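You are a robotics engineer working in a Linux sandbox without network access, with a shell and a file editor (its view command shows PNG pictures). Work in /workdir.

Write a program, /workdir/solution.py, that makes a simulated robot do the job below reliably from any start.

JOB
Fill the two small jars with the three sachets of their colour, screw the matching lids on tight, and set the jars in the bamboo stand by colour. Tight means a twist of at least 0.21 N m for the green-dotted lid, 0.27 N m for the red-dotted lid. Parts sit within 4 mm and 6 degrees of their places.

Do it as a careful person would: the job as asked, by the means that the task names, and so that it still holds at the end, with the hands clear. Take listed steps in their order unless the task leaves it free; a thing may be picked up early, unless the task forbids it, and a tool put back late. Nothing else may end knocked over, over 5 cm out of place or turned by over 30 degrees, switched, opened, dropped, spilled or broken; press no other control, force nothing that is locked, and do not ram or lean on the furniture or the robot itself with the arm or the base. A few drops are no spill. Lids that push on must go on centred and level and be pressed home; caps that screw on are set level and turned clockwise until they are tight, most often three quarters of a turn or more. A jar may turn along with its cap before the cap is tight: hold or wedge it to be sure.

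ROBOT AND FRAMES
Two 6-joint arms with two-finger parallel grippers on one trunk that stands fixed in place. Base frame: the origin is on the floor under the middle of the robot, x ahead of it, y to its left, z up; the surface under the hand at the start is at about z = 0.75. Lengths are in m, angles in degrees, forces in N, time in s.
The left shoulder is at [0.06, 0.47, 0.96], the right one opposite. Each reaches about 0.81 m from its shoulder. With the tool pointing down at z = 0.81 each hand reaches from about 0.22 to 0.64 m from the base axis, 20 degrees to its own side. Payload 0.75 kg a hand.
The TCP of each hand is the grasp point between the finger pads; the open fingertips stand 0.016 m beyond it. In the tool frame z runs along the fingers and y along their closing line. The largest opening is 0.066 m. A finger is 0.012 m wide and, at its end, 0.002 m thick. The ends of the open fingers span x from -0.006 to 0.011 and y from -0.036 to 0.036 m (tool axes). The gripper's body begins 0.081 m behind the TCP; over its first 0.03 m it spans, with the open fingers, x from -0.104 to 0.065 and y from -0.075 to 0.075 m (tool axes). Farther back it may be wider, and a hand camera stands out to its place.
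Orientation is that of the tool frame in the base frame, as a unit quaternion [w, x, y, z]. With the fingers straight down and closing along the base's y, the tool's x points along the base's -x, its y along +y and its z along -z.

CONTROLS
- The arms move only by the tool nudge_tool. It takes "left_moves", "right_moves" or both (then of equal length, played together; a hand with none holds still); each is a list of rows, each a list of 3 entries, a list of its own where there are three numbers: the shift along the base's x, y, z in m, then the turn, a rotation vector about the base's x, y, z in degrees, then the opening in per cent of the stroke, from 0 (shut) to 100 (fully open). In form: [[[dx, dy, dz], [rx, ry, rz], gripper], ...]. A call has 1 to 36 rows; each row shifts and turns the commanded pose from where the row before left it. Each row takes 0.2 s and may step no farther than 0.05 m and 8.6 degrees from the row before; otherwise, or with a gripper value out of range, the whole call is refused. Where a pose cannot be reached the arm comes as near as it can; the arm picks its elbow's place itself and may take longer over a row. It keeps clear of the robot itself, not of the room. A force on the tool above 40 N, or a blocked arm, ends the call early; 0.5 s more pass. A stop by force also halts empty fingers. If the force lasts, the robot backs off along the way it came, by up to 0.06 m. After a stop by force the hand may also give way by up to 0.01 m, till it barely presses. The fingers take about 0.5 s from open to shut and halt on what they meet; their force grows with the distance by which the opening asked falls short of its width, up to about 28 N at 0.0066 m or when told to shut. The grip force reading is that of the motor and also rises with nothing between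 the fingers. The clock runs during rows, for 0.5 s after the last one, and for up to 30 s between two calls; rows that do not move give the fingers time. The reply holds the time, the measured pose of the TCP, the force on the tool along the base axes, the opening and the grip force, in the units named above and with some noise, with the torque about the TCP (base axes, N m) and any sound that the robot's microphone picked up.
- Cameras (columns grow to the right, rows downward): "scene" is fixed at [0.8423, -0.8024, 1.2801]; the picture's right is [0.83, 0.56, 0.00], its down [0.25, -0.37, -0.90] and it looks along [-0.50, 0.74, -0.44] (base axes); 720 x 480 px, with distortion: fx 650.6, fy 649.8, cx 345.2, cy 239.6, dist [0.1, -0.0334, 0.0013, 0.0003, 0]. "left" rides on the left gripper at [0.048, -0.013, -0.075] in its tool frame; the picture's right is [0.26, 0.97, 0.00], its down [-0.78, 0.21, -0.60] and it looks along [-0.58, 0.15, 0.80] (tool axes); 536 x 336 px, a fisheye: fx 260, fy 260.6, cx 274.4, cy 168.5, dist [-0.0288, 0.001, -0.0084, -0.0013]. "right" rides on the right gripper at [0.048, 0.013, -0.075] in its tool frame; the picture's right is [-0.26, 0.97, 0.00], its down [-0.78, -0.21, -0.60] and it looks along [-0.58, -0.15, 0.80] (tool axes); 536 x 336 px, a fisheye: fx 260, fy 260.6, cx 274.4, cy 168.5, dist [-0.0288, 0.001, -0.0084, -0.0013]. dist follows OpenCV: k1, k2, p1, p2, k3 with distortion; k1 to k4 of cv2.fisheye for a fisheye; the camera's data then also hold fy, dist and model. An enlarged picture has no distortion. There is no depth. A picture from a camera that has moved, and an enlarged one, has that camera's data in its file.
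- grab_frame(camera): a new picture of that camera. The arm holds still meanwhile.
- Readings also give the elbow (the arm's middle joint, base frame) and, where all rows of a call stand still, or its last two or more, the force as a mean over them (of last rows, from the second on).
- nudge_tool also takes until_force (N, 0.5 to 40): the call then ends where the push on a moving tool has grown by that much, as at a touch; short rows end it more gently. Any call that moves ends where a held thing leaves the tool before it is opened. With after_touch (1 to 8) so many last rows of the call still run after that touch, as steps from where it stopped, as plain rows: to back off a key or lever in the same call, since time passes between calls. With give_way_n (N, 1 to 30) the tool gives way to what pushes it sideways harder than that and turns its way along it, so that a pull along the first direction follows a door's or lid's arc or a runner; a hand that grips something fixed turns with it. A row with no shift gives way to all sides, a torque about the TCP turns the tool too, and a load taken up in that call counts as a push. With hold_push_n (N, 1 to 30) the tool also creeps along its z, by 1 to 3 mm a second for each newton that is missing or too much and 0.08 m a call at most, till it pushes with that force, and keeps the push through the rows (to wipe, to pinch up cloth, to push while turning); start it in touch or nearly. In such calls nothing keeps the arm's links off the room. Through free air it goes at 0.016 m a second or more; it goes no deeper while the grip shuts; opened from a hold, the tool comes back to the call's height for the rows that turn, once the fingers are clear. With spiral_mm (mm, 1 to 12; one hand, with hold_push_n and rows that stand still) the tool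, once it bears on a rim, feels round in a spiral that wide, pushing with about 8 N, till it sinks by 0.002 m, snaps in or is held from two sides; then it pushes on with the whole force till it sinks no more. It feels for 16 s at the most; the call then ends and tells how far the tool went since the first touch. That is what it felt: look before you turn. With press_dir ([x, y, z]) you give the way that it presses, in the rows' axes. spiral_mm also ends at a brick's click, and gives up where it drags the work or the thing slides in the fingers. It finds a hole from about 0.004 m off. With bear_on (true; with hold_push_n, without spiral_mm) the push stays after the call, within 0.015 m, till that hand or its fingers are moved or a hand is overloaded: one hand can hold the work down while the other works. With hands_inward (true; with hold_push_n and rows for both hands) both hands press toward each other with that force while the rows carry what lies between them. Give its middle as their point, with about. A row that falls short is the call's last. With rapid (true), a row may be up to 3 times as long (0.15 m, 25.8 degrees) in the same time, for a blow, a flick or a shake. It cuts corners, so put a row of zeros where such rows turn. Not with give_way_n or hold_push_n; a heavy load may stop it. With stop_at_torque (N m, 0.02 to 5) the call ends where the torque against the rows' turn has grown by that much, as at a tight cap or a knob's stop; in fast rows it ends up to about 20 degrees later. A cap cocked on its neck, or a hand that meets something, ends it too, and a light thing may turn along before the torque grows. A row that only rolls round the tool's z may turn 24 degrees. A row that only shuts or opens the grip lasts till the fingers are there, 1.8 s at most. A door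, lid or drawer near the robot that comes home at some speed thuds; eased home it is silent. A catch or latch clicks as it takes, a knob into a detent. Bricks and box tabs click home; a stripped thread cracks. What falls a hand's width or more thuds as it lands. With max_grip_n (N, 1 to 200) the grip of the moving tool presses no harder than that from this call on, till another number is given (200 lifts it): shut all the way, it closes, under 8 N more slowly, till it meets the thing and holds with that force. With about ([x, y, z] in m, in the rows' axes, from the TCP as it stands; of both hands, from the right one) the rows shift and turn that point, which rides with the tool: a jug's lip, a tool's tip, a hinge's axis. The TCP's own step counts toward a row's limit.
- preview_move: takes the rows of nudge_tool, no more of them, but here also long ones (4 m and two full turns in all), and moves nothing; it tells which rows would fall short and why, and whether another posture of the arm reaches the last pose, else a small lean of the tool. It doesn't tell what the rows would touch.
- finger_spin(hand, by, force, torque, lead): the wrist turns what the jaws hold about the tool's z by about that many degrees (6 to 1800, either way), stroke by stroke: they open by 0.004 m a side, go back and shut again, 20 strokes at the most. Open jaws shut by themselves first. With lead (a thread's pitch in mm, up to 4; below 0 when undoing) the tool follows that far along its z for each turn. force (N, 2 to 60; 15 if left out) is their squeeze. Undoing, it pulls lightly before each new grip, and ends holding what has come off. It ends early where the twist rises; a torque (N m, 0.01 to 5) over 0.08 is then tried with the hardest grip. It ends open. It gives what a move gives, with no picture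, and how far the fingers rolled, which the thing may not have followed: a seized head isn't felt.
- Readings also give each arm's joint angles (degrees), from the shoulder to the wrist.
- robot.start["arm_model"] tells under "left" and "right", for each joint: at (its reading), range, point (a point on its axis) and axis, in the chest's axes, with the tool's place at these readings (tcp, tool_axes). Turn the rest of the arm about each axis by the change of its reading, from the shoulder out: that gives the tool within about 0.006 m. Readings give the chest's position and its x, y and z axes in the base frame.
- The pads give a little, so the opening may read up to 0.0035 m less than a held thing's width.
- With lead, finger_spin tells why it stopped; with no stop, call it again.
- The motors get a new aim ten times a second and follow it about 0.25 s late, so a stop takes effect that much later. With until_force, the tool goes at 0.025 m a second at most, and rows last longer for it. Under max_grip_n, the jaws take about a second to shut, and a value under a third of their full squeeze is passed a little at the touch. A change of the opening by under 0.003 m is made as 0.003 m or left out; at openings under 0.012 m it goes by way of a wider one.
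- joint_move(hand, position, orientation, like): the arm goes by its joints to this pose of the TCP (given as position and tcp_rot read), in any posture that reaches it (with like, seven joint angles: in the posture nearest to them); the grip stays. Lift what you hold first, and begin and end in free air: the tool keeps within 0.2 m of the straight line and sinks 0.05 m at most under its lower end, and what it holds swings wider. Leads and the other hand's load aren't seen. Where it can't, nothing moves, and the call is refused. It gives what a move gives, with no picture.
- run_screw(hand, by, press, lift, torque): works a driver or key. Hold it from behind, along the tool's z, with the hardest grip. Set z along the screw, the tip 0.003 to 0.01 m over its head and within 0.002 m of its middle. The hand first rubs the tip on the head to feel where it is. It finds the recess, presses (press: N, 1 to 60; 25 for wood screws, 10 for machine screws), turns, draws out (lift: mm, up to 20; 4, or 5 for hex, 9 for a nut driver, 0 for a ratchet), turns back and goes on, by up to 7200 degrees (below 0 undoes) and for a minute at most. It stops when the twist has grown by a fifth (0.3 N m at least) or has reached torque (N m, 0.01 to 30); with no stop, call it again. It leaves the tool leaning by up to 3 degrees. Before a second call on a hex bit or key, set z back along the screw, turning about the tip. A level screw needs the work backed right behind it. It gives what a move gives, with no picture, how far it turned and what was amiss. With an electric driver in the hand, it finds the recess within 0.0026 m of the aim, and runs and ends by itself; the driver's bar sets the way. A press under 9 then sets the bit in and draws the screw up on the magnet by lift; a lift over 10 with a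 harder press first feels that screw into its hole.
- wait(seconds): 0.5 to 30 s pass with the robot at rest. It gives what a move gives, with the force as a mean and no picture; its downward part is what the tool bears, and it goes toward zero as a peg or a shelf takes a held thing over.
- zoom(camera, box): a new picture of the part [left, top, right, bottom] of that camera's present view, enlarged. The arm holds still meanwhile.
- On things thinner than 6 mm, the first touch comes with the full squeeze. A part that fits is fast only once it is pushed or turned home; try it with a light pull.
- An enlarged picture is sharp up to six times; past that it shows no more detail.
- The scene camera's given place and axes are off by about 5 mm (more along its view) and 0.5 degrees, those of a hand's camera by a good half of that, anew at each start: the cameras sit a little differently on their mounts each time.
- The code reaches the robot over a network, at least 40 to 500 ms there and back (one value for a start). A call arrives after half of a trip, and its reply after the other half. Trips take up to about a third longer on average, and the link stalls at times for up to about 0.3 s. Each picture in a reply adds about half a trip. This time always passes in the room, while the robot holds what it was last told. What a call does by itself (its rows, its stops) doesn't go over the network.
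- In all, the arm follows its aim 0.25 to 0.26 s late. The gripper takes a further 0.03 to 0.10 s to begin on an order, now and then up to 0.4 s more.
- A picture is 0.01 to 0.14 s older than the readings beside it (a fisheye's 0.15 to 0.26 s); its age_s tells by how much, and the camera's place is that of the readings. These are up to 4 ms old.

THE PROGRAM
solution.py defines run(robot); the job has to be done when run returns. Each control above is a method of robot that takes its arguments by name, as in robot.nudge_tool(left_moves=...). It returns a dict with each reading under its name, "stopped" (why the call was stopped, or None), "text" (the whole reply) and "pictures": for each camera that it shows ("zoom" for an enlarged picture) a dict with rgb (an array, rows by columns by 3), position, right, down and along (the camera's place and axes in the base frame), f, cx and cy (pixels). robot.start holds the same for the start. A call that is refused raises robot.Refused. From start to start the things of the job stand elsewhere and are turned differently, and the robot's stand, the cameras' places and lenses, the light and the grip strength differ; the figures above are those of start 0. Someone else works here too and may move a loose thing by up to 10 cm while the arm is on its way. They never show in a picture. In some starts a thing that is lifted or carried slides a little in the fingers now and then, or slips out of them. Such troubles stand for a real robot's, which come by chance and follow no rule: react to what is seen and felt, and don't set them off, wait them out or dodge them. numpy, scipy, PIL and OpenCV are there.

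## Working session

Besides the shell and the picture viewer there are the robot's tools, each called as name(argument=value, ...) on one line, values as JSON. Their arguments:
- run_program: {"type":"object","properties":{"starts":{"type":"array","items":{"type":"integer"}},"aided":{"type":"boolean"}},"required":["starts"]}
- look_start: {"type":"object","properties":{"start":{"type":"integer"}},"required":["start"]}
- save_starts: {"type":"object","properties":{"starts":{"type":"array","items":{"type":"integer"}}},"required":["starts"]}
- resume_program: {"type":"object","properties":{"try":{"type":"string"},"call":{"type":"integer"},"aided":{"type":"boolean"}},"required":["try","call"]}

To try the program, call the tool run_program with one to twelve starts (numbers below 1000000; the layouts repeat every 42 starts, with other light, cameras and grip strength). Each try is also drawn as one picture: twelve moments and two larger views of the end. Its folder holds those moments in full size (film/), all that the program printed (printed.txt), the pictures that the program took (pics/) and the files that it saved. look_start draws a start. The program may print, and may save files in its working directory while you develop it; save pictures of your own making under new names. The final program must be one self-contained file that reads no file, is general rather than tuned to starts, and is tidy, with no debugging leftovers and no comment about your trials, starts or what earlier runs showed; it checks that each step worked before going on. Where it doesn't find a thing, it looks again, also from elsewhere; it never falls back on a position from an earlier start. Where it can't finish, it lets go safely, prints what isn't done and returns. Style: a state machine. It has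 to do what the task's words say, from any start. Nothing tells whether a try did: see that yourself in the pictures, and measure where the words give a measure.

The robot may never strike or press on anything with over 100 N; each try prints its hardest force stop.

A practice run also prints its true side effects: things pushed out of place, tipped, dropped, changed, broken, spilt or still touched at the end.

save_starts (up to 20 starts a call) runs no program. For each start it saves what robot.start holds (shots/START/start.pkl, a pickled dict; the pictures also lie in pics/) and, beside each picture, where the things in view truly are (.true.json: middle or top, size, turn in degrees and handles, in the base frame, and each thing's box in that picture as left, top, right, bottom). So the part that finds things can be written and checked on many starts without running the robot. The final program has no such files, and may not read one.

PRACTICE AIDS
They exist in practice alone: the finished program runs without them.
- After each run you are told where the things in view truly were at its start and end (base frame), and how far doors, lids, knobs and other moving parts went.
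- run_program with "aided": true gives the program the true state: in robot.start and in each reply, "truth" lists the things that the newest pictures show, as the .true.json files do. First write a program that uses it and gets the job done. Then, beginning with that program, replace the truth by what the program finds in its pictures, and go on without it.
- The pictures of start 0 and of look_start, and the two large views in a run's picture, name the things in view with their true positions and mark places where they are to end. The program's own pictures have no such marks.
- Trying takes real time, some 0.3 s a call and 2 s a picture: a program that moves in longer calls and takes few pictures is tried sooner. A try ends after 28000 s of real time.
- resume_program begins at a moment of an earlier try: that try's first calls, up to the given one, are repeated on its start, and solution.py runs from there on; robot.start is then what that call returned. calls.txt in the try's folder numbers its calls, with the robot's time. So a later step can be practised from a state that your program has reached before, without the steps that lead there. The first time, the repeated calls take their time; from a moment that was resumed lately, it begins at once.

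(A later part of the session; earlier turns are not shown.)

View /workdir/tmp/m.png

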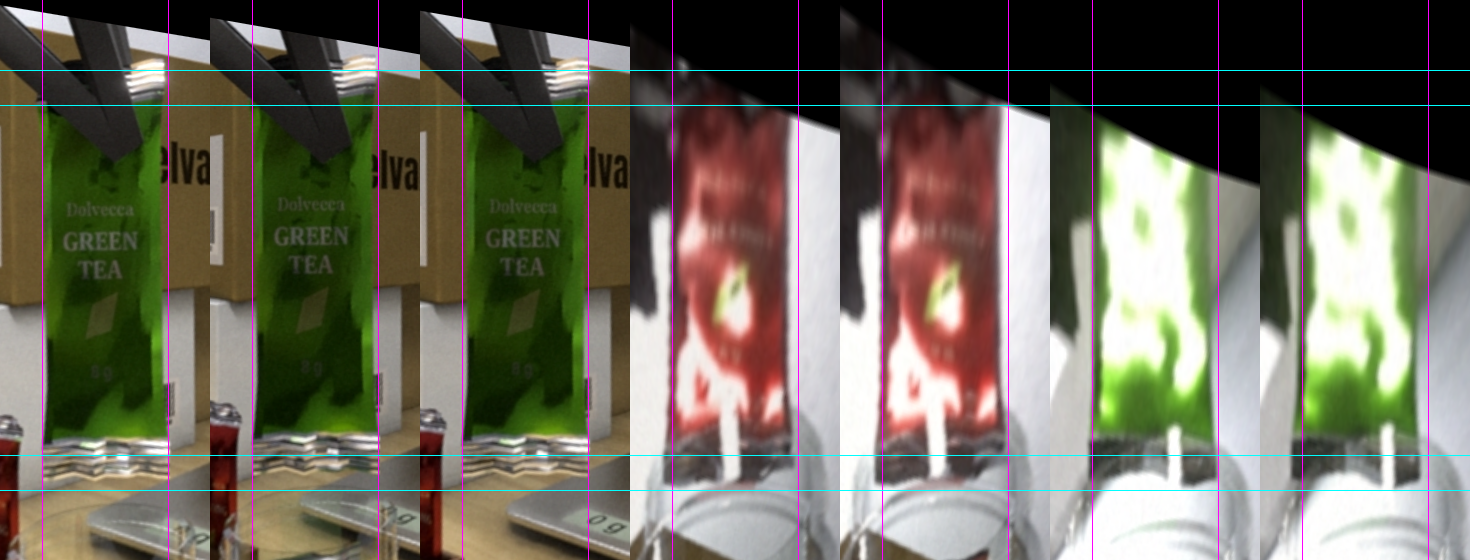

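View /workdir/tmp/m2.png

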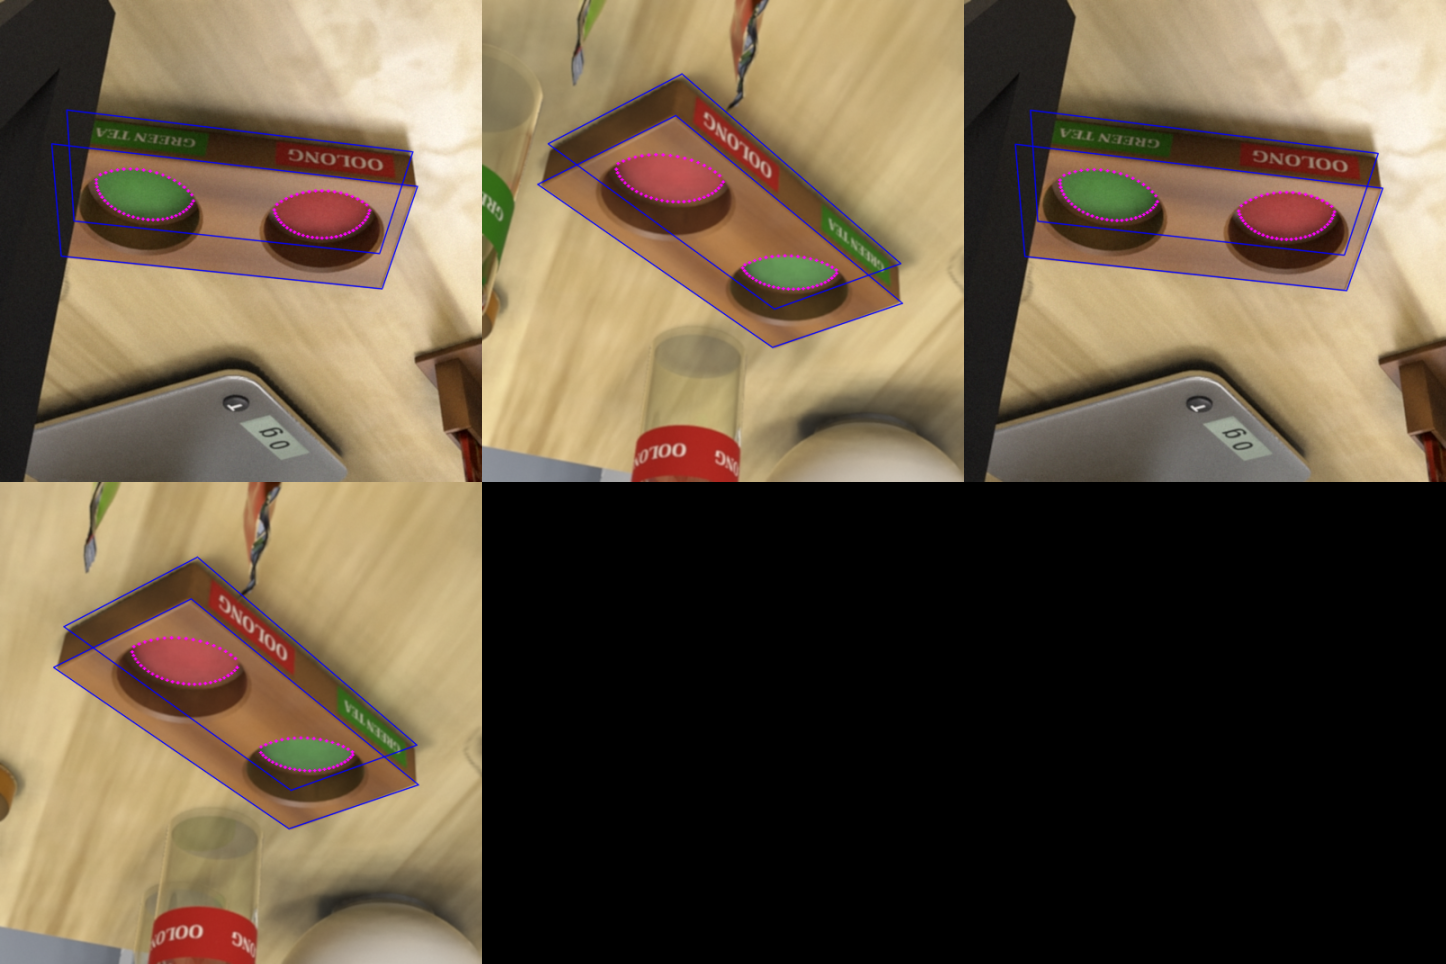

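```bash
cd /workdir && ls && cat build.sh && wc -l src/* && cat src/00_base.py src/10_picture.py
```

```text
__pycache__
an1.py
an10.py
an11.py
an12.py
an13.py
an14.py
an15.py
an16.py
an17.py
an18.py
an19.py
an2.py
an20.py
an21.py
an22.py
an23.py
an24.py
an3.py
an4.py
an5.py
an6.py
an7.py
an8.py
an9.py
body.py
build.sh
devdata.py
devlib.py
geo.py
layouts.py
lib.py
mont.py
pics
plot.py
runs
shots
solution.py
src
start0
tmp
tools_montage.py
#!/bin/bash
cat src/[0-9]*.py "$@" > solution.py; cat src/[0-9]*.py > lib.py; python3 -m py_compile solution.py
  110 src/00_base.py
   79 src/10_picture.py
  149 src/20_shapes.py
  217 src/30_arm.py
   82 src/40_scene.py
   27 src/dev.py
  112 src/exp.py
  776 total
"""Fill two jars with tea sachets, screw their lids on and set them in the stand."""
import cv2
import numpy as np
from scipy.optimize import least_squares

DEG = np.pi / 180
MM = 0.001
X, Y, Z = np.eye(3)
COLOURS = ("green", "red")

TABLE = 0.75
JAR_RADIUS, JAR_HEIGHT = 0.0291, 0.134
BAND_LOW, BAND_HIGH = 0.0627, 0.0907
LID_RADIUS, LID_HEIGHT, DOT_RADIUS, DOT_HEIGHT = 0.030, 0.016, 0.015, 0.0155
STAND_SIZE, WELL_OFFSET = (0.176, 0.084, 0.024), 0.047
FELT_RADIUS, FELT_HEIGHT, LIP_RADIUS, LIP_HEIGHT = 0.026, 0.0065, 0.0305, 0.023
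RACK_SIZE, POCKET_TOP = (0.172, 0.084, 0.006), 0.05
POCKETS = np.array([(along, across, 0) for along in (-0.056, 0, 0.056) for across in (-0.022, 0.022)])
SACHET_SIZE = (0.036, 0.007, 0.120)
STROKE = 0.066


class Trouble(Exception):
    """A step did not work out."""


# ---------------------------------------------------------------- geometry

def unit(v):
    return v / np.maximum(np.linalg.norm(v, axis=-1, keepdims=True), 1e-12)


def rot(vector):
    return cv2.Rodrigues(np.asarray(vector, float))[0]


def rotvec(matrix):
    skew = np.array([matrix[2, 1] - matrix[1, 2], matrix[0, 2] - matrix[2, 0], matrix[1, 0] - matrix[0, 1]]) / 2
    angle = np.arctan2(np.linalg.norm(skew), (np.trace(matrix) - 1) / 2)
    return unit(skew) * angle if angle < 3 else cv2.Rodrigues(np.ascontiguousarray(matrix))[0].ravel()


def frame(position=(0, 0, 0), axes=np.eye(3)):
    pose = np.eye(4)
    pose[:3, :3], pose[:3, 3] = axes, position
    return pose


def twist(six):
    return frame(six[:3], rot(six[3:]))


def inverse(pose):
    return frame(-pose[:3, :3].T @ pose[:3, 3], pose[:3, :3].T)


def apply(pose, points):
    return np.asarray(points) @ pose[:3, :3].T + pose[:3, 3]


def shifted(pose, shift):
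    return frame(pose[:3, 3] + shift, pose[:3, :3])


def difference(to, start):
    """Shift and turn, along the base axes, that lead from one pose to another."""
    return np.r_[to[:3, 3] - start[:3, 3], rotvec(to[:3, :3] @ start[:3, :3].T)]


def between(start, to, share):
    step = difference(to, start) * share
    return frame(start[:3, 3] + step[:3], rot(step[3:]) @ start[:3, :3])


def eased(count):
    """Shares of a way, in steps that are shorter at both ends."""
    shares = np.arange(1, count + 1) / count
    return shares - 0.3 * np.sin(2 * np.pi * shares) / (2 * np.pi)


def wrap(angle, period=2 * np.pi):
    return (angle + period / 2) % period - period / 2


def heading(vector):
    return np.arctan2(vector[1], vector[0])


def level(angle):
    return np.array([np.cos(angle), np.sin(angle), 0])


def tilt(pose):
    return np.arccos(np.clip(pose[2, 2], -1, 1))


def on_table(xy, yaw=0.0):
    return frame((xy[0], xy[1], TABLE), rot(Z * yaw))


def tool_axes(yaw, pitch=0.0, roll=0.0):
    """Fingers down and the camera facing yaw, then swung up that way by pitch and rolled."""
    return rot(Z * yaw) @ rot(-Y * pitch) @ np.diag([-1.0, 1, -1]) @ rot(Z * roll)


def ring(count):
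    angles = (np.arange(count) + 0.5) * 2 * np.pi / count
    return np.stack([np.cos(angles), np.sin(angles), np.zeros(count)], 1)


# ---------------------------------------------------------------- pictures

class Picture:
    """An image with its lens and with the camera's pose in the base frame."""

    def __init__(self, data):
        self.rgb = np.asarray(data["rgb"], np.float32)
        self.size = np.array(self.rgb.shape[1::-1])
        self.focal = np.array([data["f"], data.get("fy", data["f"])])
        self.centre = np.array([data["cx"], data["cy"]])
        self.model, self.dist = data.get("model"), data.get("dist")
        u, _, v = np.linalg.svd(np.array([data["right"], data["down"], data["along"]], float).T)
        self.pose = frame(data["position"], u @ v)
        self.joints = None
        self._maps = {}

    @property
    def eye(self):
        return self.pose[:3, 3]

    def _stretch(self, radius):
        k, square = self.dist, radius ** 2
        if self.model == "fisheye":
            return 1 + square * (k[0] + square * (k[1] + square * (k[2] + square * k[3])))
        return 1 + square * (k[0] + square * (k[1] + square * k[4])) if self.model else 1

    def pixels(self, points):
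        local = (np.asarray(points) - self.eye) @ self.pose[:3, :3]
        aside = np.hypot(local[..., 0], local[..., 1]) + 1e-12
        angle = np.minimum(np.arctan2(aside, local[..., 2]), 1.4 if self.model != "radial" else 0.9)
        radius = angle if self.model == "fisheye" else np.tan(angle)
        return local[..., :2] * (radius * self._stretch(radius) / aside)[..., None] * self.focal + self.centre

    def rays(self, pixels):
        plane = (np.asarray(pixels, float) - self.centre) / self.focal
        radius = seen = np.linalg.norm(plane, axis=-1) + 1e-12
        for _ in range(8):
            radius = seen / self._stretch(radius)
        angle = radius if self.model == "fisheye" else np.arctan(radius)
        local = np.concatenate([plane * (np.sin(angle) / seen)[..., None], np.cos(angle)[..., None]], -1)
        return local @ self.pose[:3, :3].T

    def on_plane(self, pixels, height):
        rays = self.rays(pixels)
        return self.eye + rays * ((height - self.eye[2]) / np.minimum(rays[..., 2], -0.02))[..., None]

    def contains(self, pixels, margin=1):
        return np.all((pixels >= margin) & (pixels <= self.size - 1 - margin), axis=-1)

    def map(self, kind):
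        """How much each pixel looks like a kind of surface, from 0 to 1."""
        if kind not in self._maps:
            red, green, blue = np.moveaxis(np.log(cv2.GaussianBlur(self.rgb, (0, 0), 0.9) + 10), -1, 0)
            if kind == "red":
                value = (red - green - np.maximum(green - blue, 0) - 0.1) / 0.5
            elif kind == "green":
                value = (np.minimum(green - red, green - blue) - 0.03) / 0.3
            elif kind == "brown":
                table = (green - blue > 0.1) & (np.abs(red - green - 0.12) < 0.1) & (red > np.log(120))
                value = (red - green - np.median(np.append((red - green)[table], 0.1)) - 0.04) / 0.1
            else:
                value = (np.log(105) - np.maximum(red, np.maximum(green, blue))) / 0.5
            self._maps[kind] = np.clip(value, 0, 1).astype(np.float32)
        return self._maps[kind]

    def sample(self, kind, pixels):
        image = self.rgb if kind == "rgb" else self.map(kind)
        flat = np.asarray(pixels, np.float32).reshape(-1, 2)
        grid = np.resize(flat, (-(-len(flat) // 512), 512, 2))
        values = cv2.remap(image, grid, None, cv2.INTER_LINEAR)
        return values.reshape((-1,) + image.shape[2:])[:len(flat)].reshape(np.shape(pixels)[:-1] + image.shape[2:])

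    def blobs(self, kind, least=12):
        """Middles of the patches of one kind of surface, the largest first."""
        _, _, stats, middles = cv2.connectedComponentsWithStats((self.map(kind) > 0.5).astype(np.uint8))
        areas = stats[1:, cv2.CC_STAT_AREA]
        return [middles[1 + i] for i in np.argsort(-areas) if areas[i] >= least]
```

```bash
cd /workdir && cat src/20_shapes.py src/30_arm.py
```

```text
# ---------------------------------------------------------------- outlines of things
# An outline is made for an eye given in the thing's own frame, whose origin is the middle of its foot.
# It lists (kind of surface, points on that surface's visible edge, directions leading off the surface).

def lid_outline(colour):
    def outline(eye):
        return [(colour, ring(72) * DOT_RADIUS + Z * DOT_HEIGHT, ring(72))]
    return outline


def jar_outline(colour):
    def outline(eye):
        facing = heading(eye)
        half = np.arccos(min(1, JAR_RADIUS / max(np.hypot(*eye[:2]), 1e-6)))
        arc = np.array([level(facing + a) for a in np.linspace(-0.9, 0.9, 40) * half]) * JAR_RADIUS
        points, outward = [arc + Z * BAND_LOW, arc + Z * BAND_HIGH], [np.tile(-Z, (40, 1)), np.tile(Z, (40, 1))]
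        heights = np.linspace(BAND_LOW + 3 * MM, BAND_HIGH - 3 * MM, 12)
        for side in (level(facing - half), level(facing + half)):
            points.append(side * JAR_RADIUS + np.outer(heights, Z))
            outward.append(np.tile(side, (12, 1)))
        return [(colour, np.concatenate(points), np.concatenate(outward))]
    return outline


def well_centre(colour):
    return X * (WELL_OFFSET if colour == "red" else -WELL_OFFSET)


def stand_outline(eye):
    parts = []
    for colour in COLOURS:
        centre, points, outward = well_centre(colour), [], []
        circles = ((FELT_RADIUS, FELT_HEIGHT), (LIP_RADIUS, LIP_HEIGHT))
        for (radius, height), (other_radius, other_height) in (circles, circles[::-1]):
            edge = centre + ring(60) * radius + Z * height
            crossing = eye + (edge - eye) * (other_height - eye[2]) / (height - eye[2])
            seen = np.linalg.norm((crossing - centre)[:, :2], axis=1) < other_radius - MM
            points.append(edge[seen])
            outward.append(ring(60)[seen])
        parts.append((colour, np.concatenate(points), np.concatenate(outward)))
    return parts


def rack_outline(eye):
    """The rim of the rack's plate, as far as pockets and sachets leave it in view."""
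    points, outward, half = [], [], np.array(RACK_SIZE) / 2
    for out, along, count in ((X, Y, 24), (Y, X, 40), (-X, Y, 24), (-Y, X, 40)):
        middle = out * half + Z * (0 if (eye - out * half) @ out > 0 else RACK_SIZE[2])
        points.append(middle + np.outer(np.linspace(-0.95, 0.95, count), along * half))
        outward.append(np.tile(out, (count, 1)))
    points, outward = np.concatenate(points), np.concatenate(outward)
    heights = np.arange(0.008, 0.13, 0.003)[:, None, None]
    sight = np.abs(points + (eye - points) * (heights - points[:, 2:]) / (eye[2] - points[:, 2:]))
    spare = np.where(heights[..., 0] < POCKET_TOP + 0.003, 0.0105, 0.0055)
    hidden = (sight[..., 0] < 0.071 + spare) & (np.abs(sight[..., 1] - POCKETS[1, 1]) < spare)
    return [("brown", points[~hidden.any(0)], outward[~hidden.any(0)])]


def finger_outline(opening):
    """The silhouette of both fingertips, in the tool's frame."""
    edges = np.array([[(7.8, 1.75, 16.8), (11.1, 8.65, 0.8), (1, 0, 0.3)],
                      [(-2.0, 0, 16.6), (7.8, 0, 16.8), (0, 0, 1)],
                      [(-2.0, 0, 16.6), (-7.6, 1.55, 0.6), (-1, 0, 0)]])
    shares = np.linspace(0.15, 0.85, 12)[:, None]
    return lambda eye: [("dark", ((start + (end - start) * shares) * MM + Y * opening / 2) * mirror, np.tile(off, (12, 1)))
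                        for mirror in ((1, 1, 1), (1, -1, 1)) for start, end, off in edges]


def match(picture, outline, pose, reach, step=2 * MM):
    """Slide an outline over the table round a pose; give the best pose and its score from 0 to 1."""
    line = np.arange(-reach, reach + step / 2, step)
    shifts = np.stack(np.meshgrid(line, line, [0.0]), -1).reshape(-1, 1, 3)
    scores = []
    for kind, points, outward in outline(apply(inverse(pose), picture.eye)):
        if len(points):
            inside, outside = (
                picture.sample(kind, picture.pixels(apply(pose, (points + outward * gap)[::2]) + shifts))
                for gap in (-1.5 * step, 1.5 * step))
            scores.append(inside - outside)
    if not scores:
        return pose, 0.0
    scores = np.concatenate(scores, 1).mean(1)
    return shifted(pose, shifts[scores.argmax(), 0]), float(scores.max())


def find_edges(picture, kind, pixels, normals, reach):
    """Where a surface ends along each normal, to a fraction of a pixel, and whether it plainly does."""
    steps = np.arange(-reach - 3, reach + 4.0)
    profile = picture.sample(kind, pixels[:, None] + normals[:, None] * steps[:, None])
    drop = profile[:, :-6] + profile[:, 1:-5] + profile[:, 2:-4] - profile[:, 4:-2] - profile[:, 5:-1] - profile[:, 6:]
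    best = (drop * (1 - 0.3 * (steps[3:-3] / reach) ** 2)).argmax(1)
    found = pixels + normals * steps[3:-3][best, None]
    fine = np.linspace(-4, 4, 17)
    colours = picture.sample("rgb", found[:, None] + normals[:, None] * fine[:, None])
    near, far = colours[:, :3].mean(1), colours[:, -3:].mean(1)
    share = np.einsum("ijk,ik->ij", colours - far[:, None], near - far) / (np.sum((near - far) ** 2, 1)[:, None] + 1)
    found += normals * (np.clip(share, 0, 1).sum(1) * 0.5 - 4.25)[:, None]
    return found, (drop.max(1) > 0.75) & picture.contains(found, 4)


class Sighting:
    """A thing's pose fitted to its edges in one picture."""

    def __init__(self, picture, outline, pose, spread, reaches=(10, 5, 3)):
        self.picture, self.pose, self.cover = picture, pose, 0.0
        prior = 1 / np.asarray(spread)
        for reach in reaches:
            points, found, normals, total = self._edges(outline, reach)
            if len(points) < 12:
                self.cover = 0.0
                return
            start = self.pose

            def misses(step):
                return np.sum((picture.pixels(apply(start @ twist(step), points)) - found) * normals, 1)

            step, scale = np.zeros(6), max(reach / 5, 0.5)
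            for turn in range(8):
                miss = misses(step)
                slopes = np.stack([(misses(step + d) - miss) / 1e-5 for d in np.eye(6) * 1e-5], 1)
                weights = 1 / (1 + (miss / (scale * max(1, 4 - turn))) ** 2) / scale ** 2
                drift = inverse(pose) @ start @ twist(step)
                self.information = slopes.T @ (slopes * weights[:, None]) + np.diag(prior ** 2)
                pull = slopes.T @ (miss * weights) + prior ** 2 * np.r_[drift[:3, 3], rotvec(drift[:3, :3])]
                step -= np.linalg.solve(self.information, pull)
            self.pose = start @ twist(step)
            self.cover = np.sum(np.abs(misses(step)) < 1.2) / total
        self.in_camera = inverse(picture.pose) @ self.pose

    def _edges(self, outline, reach):
        picture, rows, total = self.picture, [], 0
        for kind, points, outward in outline(apply(inverse(self.pose), picture.eye)):
            if len(points) < 3:
                continue
            pixels = picture.pixels(apply(self.pose, points))
            away = picture.pixels(apply(self.pose, points + outward * MM)) - pixels
            ahead, behind = np.roll(pixels, -1, 0) - pixels, pixels - np.roll(pixels, 1, 0)
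            lengths = np.linalg.norm([ahead, behind], axis=2)
            along = np.where((lengths[0] < lengths[1])[:, None], ahead, behind)
            along = np.where((lengths.max(0) < 1.3 * lengths.min(0))[:, None], ahead + behind, along)
            normals = unit(along[:, ::-1] * [1, -1])
            normals *= np.sign(np.sum(normals * away, 1))[:, None]
            found, plain = find_edges(picture, kind, pixels, normals, reach)
            rows.append(np.concatenate([points, found, normals], 1)[plain])
            total += len(points)
        rows = np.concatenate(rows) if rows else np.zeros((0, 7))
        return rows[:, :3], rows[:, 3:5], rows[:, 5:], total


# ---------------------------------------------------------------- arms

class Arm:
    """One arm with its camera. Poses are true ones: the readings corrected by the calibration."""

    LOW = np.array([-170, -100, 10, -170, -100, -170]) * DEG
    HIGH = np.array([170, 68, 170, 170, 122, 170]) * DEG

    def __init__(self, robot, side):
        self.robot, self.side = robot, side
        self.reading = robot.start
        model = robot.start["arm_model"][side]
        points = np.array(model["point"])
        chest = np.array(robot.start["chest position"])
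        self.shoulder = chest + points[1]
        self.upper = np.linalg.norm(points[3] - points[1])
        self.fore = np.linalg.norm(points[5] - points[3])
        self.hand = np.linalg.norm(model["tcp"] - points[5])
        self.crank = np.arccos((points[3] - points[1])[2] / self.upper) - model["at"][1] * DEG
        self.signs = np.array([1, 1, 1, 1, 1, 1] if side == "right" else [-1, 1, 1, -1, 1, -1])
        self.lens = Picture(robot.start["pictures"][side])
        self.mount = inverse(frame(chest + model["tcp"], np.array(model["tool_axes"]).T)) @ self.lens.pose
        self.calibration = np.zeros(12)
        self.grip = 100.0
        self._take(robot.start)
        self.lag = np.zeros((6, 2))
        self.lag_doubt = np.array([np.diag([0.2, slack]) ** 2 for slack in (0.05, 0.2, 0.1, 0.05, 0.08, 0.05)]) * DEG ** 2
        self.ways = np.zeros(6)
        self.command = self.forward(self.joints + self._lead(self.joints, self.ways))

    # -- kinematics

    def links(self, q):
        """Elbow, wrist and tool pose at these joint angles."""
        waist = rot(Z * q[0])
        elbow = self.shoulder + waist @ rot(Y * (q[1] + self.crank)) @ Z * self.upper
        forearm = waist @ rot(Y * (q[1] + q[2] - np.pi / 2))
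        wrist = elbow + forearm[:, 0] * self.fore
        hand = forearm @ rot(X * q[3]) @ rot(Y * q[4]) @ rot(X * q[5])
        return elbow, wrist, frame(wrist + hand[:, 0] * self.hand, hand @ rot(Y * np.pi / 2))

    def forward(self, q):
        return self.links(q)[2]

    def solve(self, pose, near=None):
        """Joint angles for a tool pose, stretched toward it if it is too far."""
        to_wrist = pose[:3, 3] - pose[:3, 2] * self.hand - self.shoulder
        span = min(np.linalg.norm(to_wrist), self.upper + self.fore - 1e-6)
        lift = np.arccos(np.clip((self.upper ** 2 + span ** 2 - self.fore ** 2) / (2 * self.upper * span), -1, 1))
        bend = np.arccos(np.clip((span ** 2 - self.upper ** 2 - self.fore ** 2) / (2 * self.upper * self.fore), -1, 1))
        q = np.zeros(6)
        q[0] = heading(to_wrist)
        q[1] = np.arctan2(np.hypot(*to_wrist[:2]), to_wrist[2]) - lift - self.crank
        q[2] = bend + self.crank
        m = (rot(Z * q[0]) @ rot(Y * (q[1] + q[2] - np.pi / 2))).T @ pose[:3, :3] @ rot(-Y * np.pi / 2)
        q[3:] = np.arctan2(m[1, 0], -m[2, 0]), np.arccos(np.clip(m[0, 0], -1, 1)), np.arctan2(m[0, 1], m[0, 2])
        if abs(wrap(q[3] - (0 if near is None else near[3]))) > np.pi / 2:
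            q[3:] = wrap(q[3] + np.pi), -q[4], wrap(q[5] + np.pi)
        return q if near is None else near + wrap(q - near)

    def true_tool(self, q, calibration=None):
        return self.forward(q + (self.calibration if calibration is None else calibration)[:6])

    def true_mount(self, calibration=None):
        return self.mount @ twist((self.calibration if calibration is None else calibration)[6:12])

    def joints_for(self, pose, near=None):
        return self.solve(pose, near) - self.calibration[:6]

    def reaches(self, pose, spare=0.008):
        span = np.linalg.norm(pose[:3, 3] - pose[:3, 2] * self.hand - self.shoulder)
        q = self.joints_for(pose)
        return span < self.upper + self.fore - spare and np.all((q > self.LOW) & (q < self.HIGH))

    def bearing(self, point):
        return heading(point[:2] - self.shoulder[:2])

    @property
    def pose(self):
        return self.true_tool(self.joints)

    @property
    def opening(self):
        return self.reading[self.side + "_opening"]

    @property
    def force(self):
        return np.array(self.reading[self.side + "_force"])

    # -- motion

    def _take(self, reply):
        self.reading = reply
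        w, *v = unit(np.array(reply[self.side + "_tcp_rot"]))
        pose = frame(reply[self.side + "_position"], rot(unit(np.array(v)) * 2 * np.arctan2(np.linalg.norm(v), w)))
        angles = np.delete(reply[self.side + "_joint angles"], 2) * DEG * self.signs
        self.joints = self.solve(pose, angles) if abs(angles[4]) > 10 * DEG and angles[2] > 25 * DEG else angles

    def call(self, control, **arguments):
        self._take(getattr(self.robot, control)(**arguments))
        return self.reading

    def _lead(self, q, ways):
        """How far the command must lead each joint: against its weight, and against friction on its way."""
        upper, fore, hand = np.sin(q[1] + self.crank), np.sin(q[1] + q[2]), np.sin(q[1] + q[2] + q[4])
        sag = np.array([0, 1.04 * upper + 0.71 * fore + 0.4 * hand, 0.05 * fore + 0.32 * hand, 0, 0.24 * hand, 0])
        slack = np.array([0.16, 0.86 + 0.45 * upper, 0.4 + 0.11 * upper, 0.08, 0.22, 0.15])
        return (ways * slack - sag) * DEG + self.lag[:, 0] + ways * self.lag[:, 1]

    def _learn_lag(self, before, ways):
        """Correct each joint's lead by what the last move has shown."""
        q = self.joints
        moved, seen = q - before, self.solve(self.command, q) - q
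        surprise = seen - self._lead(q, ways)
        least, most = seen - self._lead(q, np.ones(6)), seen - self._lead(q, -np.ones(6))
        for j in range(6):
            self.lag_doubt[j, 0, 0] += (0.03 * DEG) ** 2 + (0.003 * np.linalg.norm(moved)) ** 2
            if ways[j] * moved[j] > 0.15 * DEG:
                h = np.array([1, ways[j]])
                gain = self.lag_doubt[j] @ h / (h @ self.lag_doubt[j] @ h + (0.1 * DEG) ** 2)
                self.lag[j] += gain * surprise[j]
                self.lag_doubt[j] -= np.outer(gain, h @ self.lag_doubt[j])
            else:
                self.lag[j, 0] += np.clip(0, least[j] - 0.1 * DEG, most[j] + 0.1 * DEG)

    def follow(self, path, learn=True, **options):
        """Lead the arm through a list of joint angles, one a row, making up for the joints' lag."""
        before = q = self.joints
        aim, ways, poses = self.solve(self.command, q), np.zeros(6), []
        for goal in path:
            moving = np.abs(goal - q) > 0.06 * DEG
            ways = np.where(moving, np.sign(goal - q), ways)
            q = np.where(moving, goal, q)
            aim = np.where(moving, q + self._lead(q, ways), aim)
            poses.append(self.forward(aim))
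        self.ways = np.where(ways, ways, self.ways)
        stop = self.send(poses, **options)
        if learn and not stop:
            self._learn_lag(before, ways)
        return stop

    def send(self, poses, **options):
        """Command poses as they are. Tells why the arm was stopped, if it was."""
        rows = []
        for pose in poses:
            step = difference(pose, self.command)
            count = int(max(np.linalg.norm(step[:3]) / 0.049, np.linalg.norm(step[3:]) / (8.5 * DEG))) + 1
            rows += [[(step[:3] / count).tolist(), (step[3:] / count / DEG).tolist(), self.grip]] * count
            self.command = pose
        for first in range(0, len(rows), 36):
            reply = self.call("nudge_tool", **{self.side + "_moves": rows[first:first + 36]}, **options)
            if reply["stopped"]:
                self.resume()
                return reply["stopped"]
            short = [value for name, value in reply.items() if "out of reach" in name]
            if short:
                self.resume(self._lead(self.joints, self.ways))
                return short[0]
        return None

    def resume(self, lead=0.0):
        """After a stop the command starts anew from about where the tool is."""
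        self.lag[:, 0] = 0
        self.lag_doubt[:, 0, 0] += (0.3 * DEG) ** 2
        self.command = self.forward(self.joints + lead)

    def line(self, start, goal, speed):
        step = difference(goal, start)
        count = int(max(np.linalg.norm(step[:3]) / (0.2 * speed), np.linalg.norm(step[3:]) / (7 * DEG)) * 1.3) + 1
        return [between(start, goal, share) for share in eased(count)]

    def move(self, *goals, speed=0.18, within=None, **options):
        """Go through the goals in straight lines; with within, trim the last till it is met that nearly."""
        path, start = [self.joints], self.pose
        for goal in goals:
            for pose in self.line(start, goal, speed):
                path.append(self.joints_for(pose, path[-1]))
            start = goal
        stop = self.follow(path[1:] + path[-1:], **options)
        for _ in range(5 if within else 0):
            miss = difference(start, self.pose)
            if stop or max(np.linalg.norm(miss[:3]), np.linalg.norm(miss[3:]) * 0.1) < within:
                break
            stop = self.follow(path[-1:] * 2, **options)
        return stop

    def swing(self, goal):
        """Go to a pose by turning all joints evenly."""
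        start, end = self.joints, self.joints_for(goal)
        count = int(np.abs((end - start) * [2, 2, 1.5, 1, 1, 1]).max() / (5 * DEG)) + 2
        return self.follow([start + (end - start) * share for share in eased(count)] + [end])

    def set_grip(self, width, force=None):
        self.grip = float(np.clip(100 * width / STROKE, 0, 100))
        return self.send([self.command] * 3, **({"max_grip_n": force} if force else {}))

    # -- camera

    def _picture(self, data):
        picture = Picture(data)
        picture.joints = self.solve(picture.pose @ inverse(self.mount), self.joints)
        picture.pose = self.true_tool(picture.joints) @ self.true_mount()
        return picture

    def look(self):
        return self._picture(self.robot.grab_frame(camera=self.side)["pictures"][self.side])

    def zoom(self, point, radius):
        """An enlarged picture of a ball round a point, as far as the camera has it in view."""
        self.lens.pose = self.pose @ self.true_mount()
        middle = self.lens.pixels(point)
        half = np.clip(self.lens.focal[0] * radius / np.linalg.norm(point - self.lens.eye), 40, 150)
        middle = np.clip(middle, half, self.lens.size - half)
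        box = np.clip(np.r_[middle - half, middle + half], 0, np.tile(self.lens.size, 2))
        return self._picture(self.robot.zoom(camera=self.side, box=box.tolist())["pictures"]["zoom"])
```

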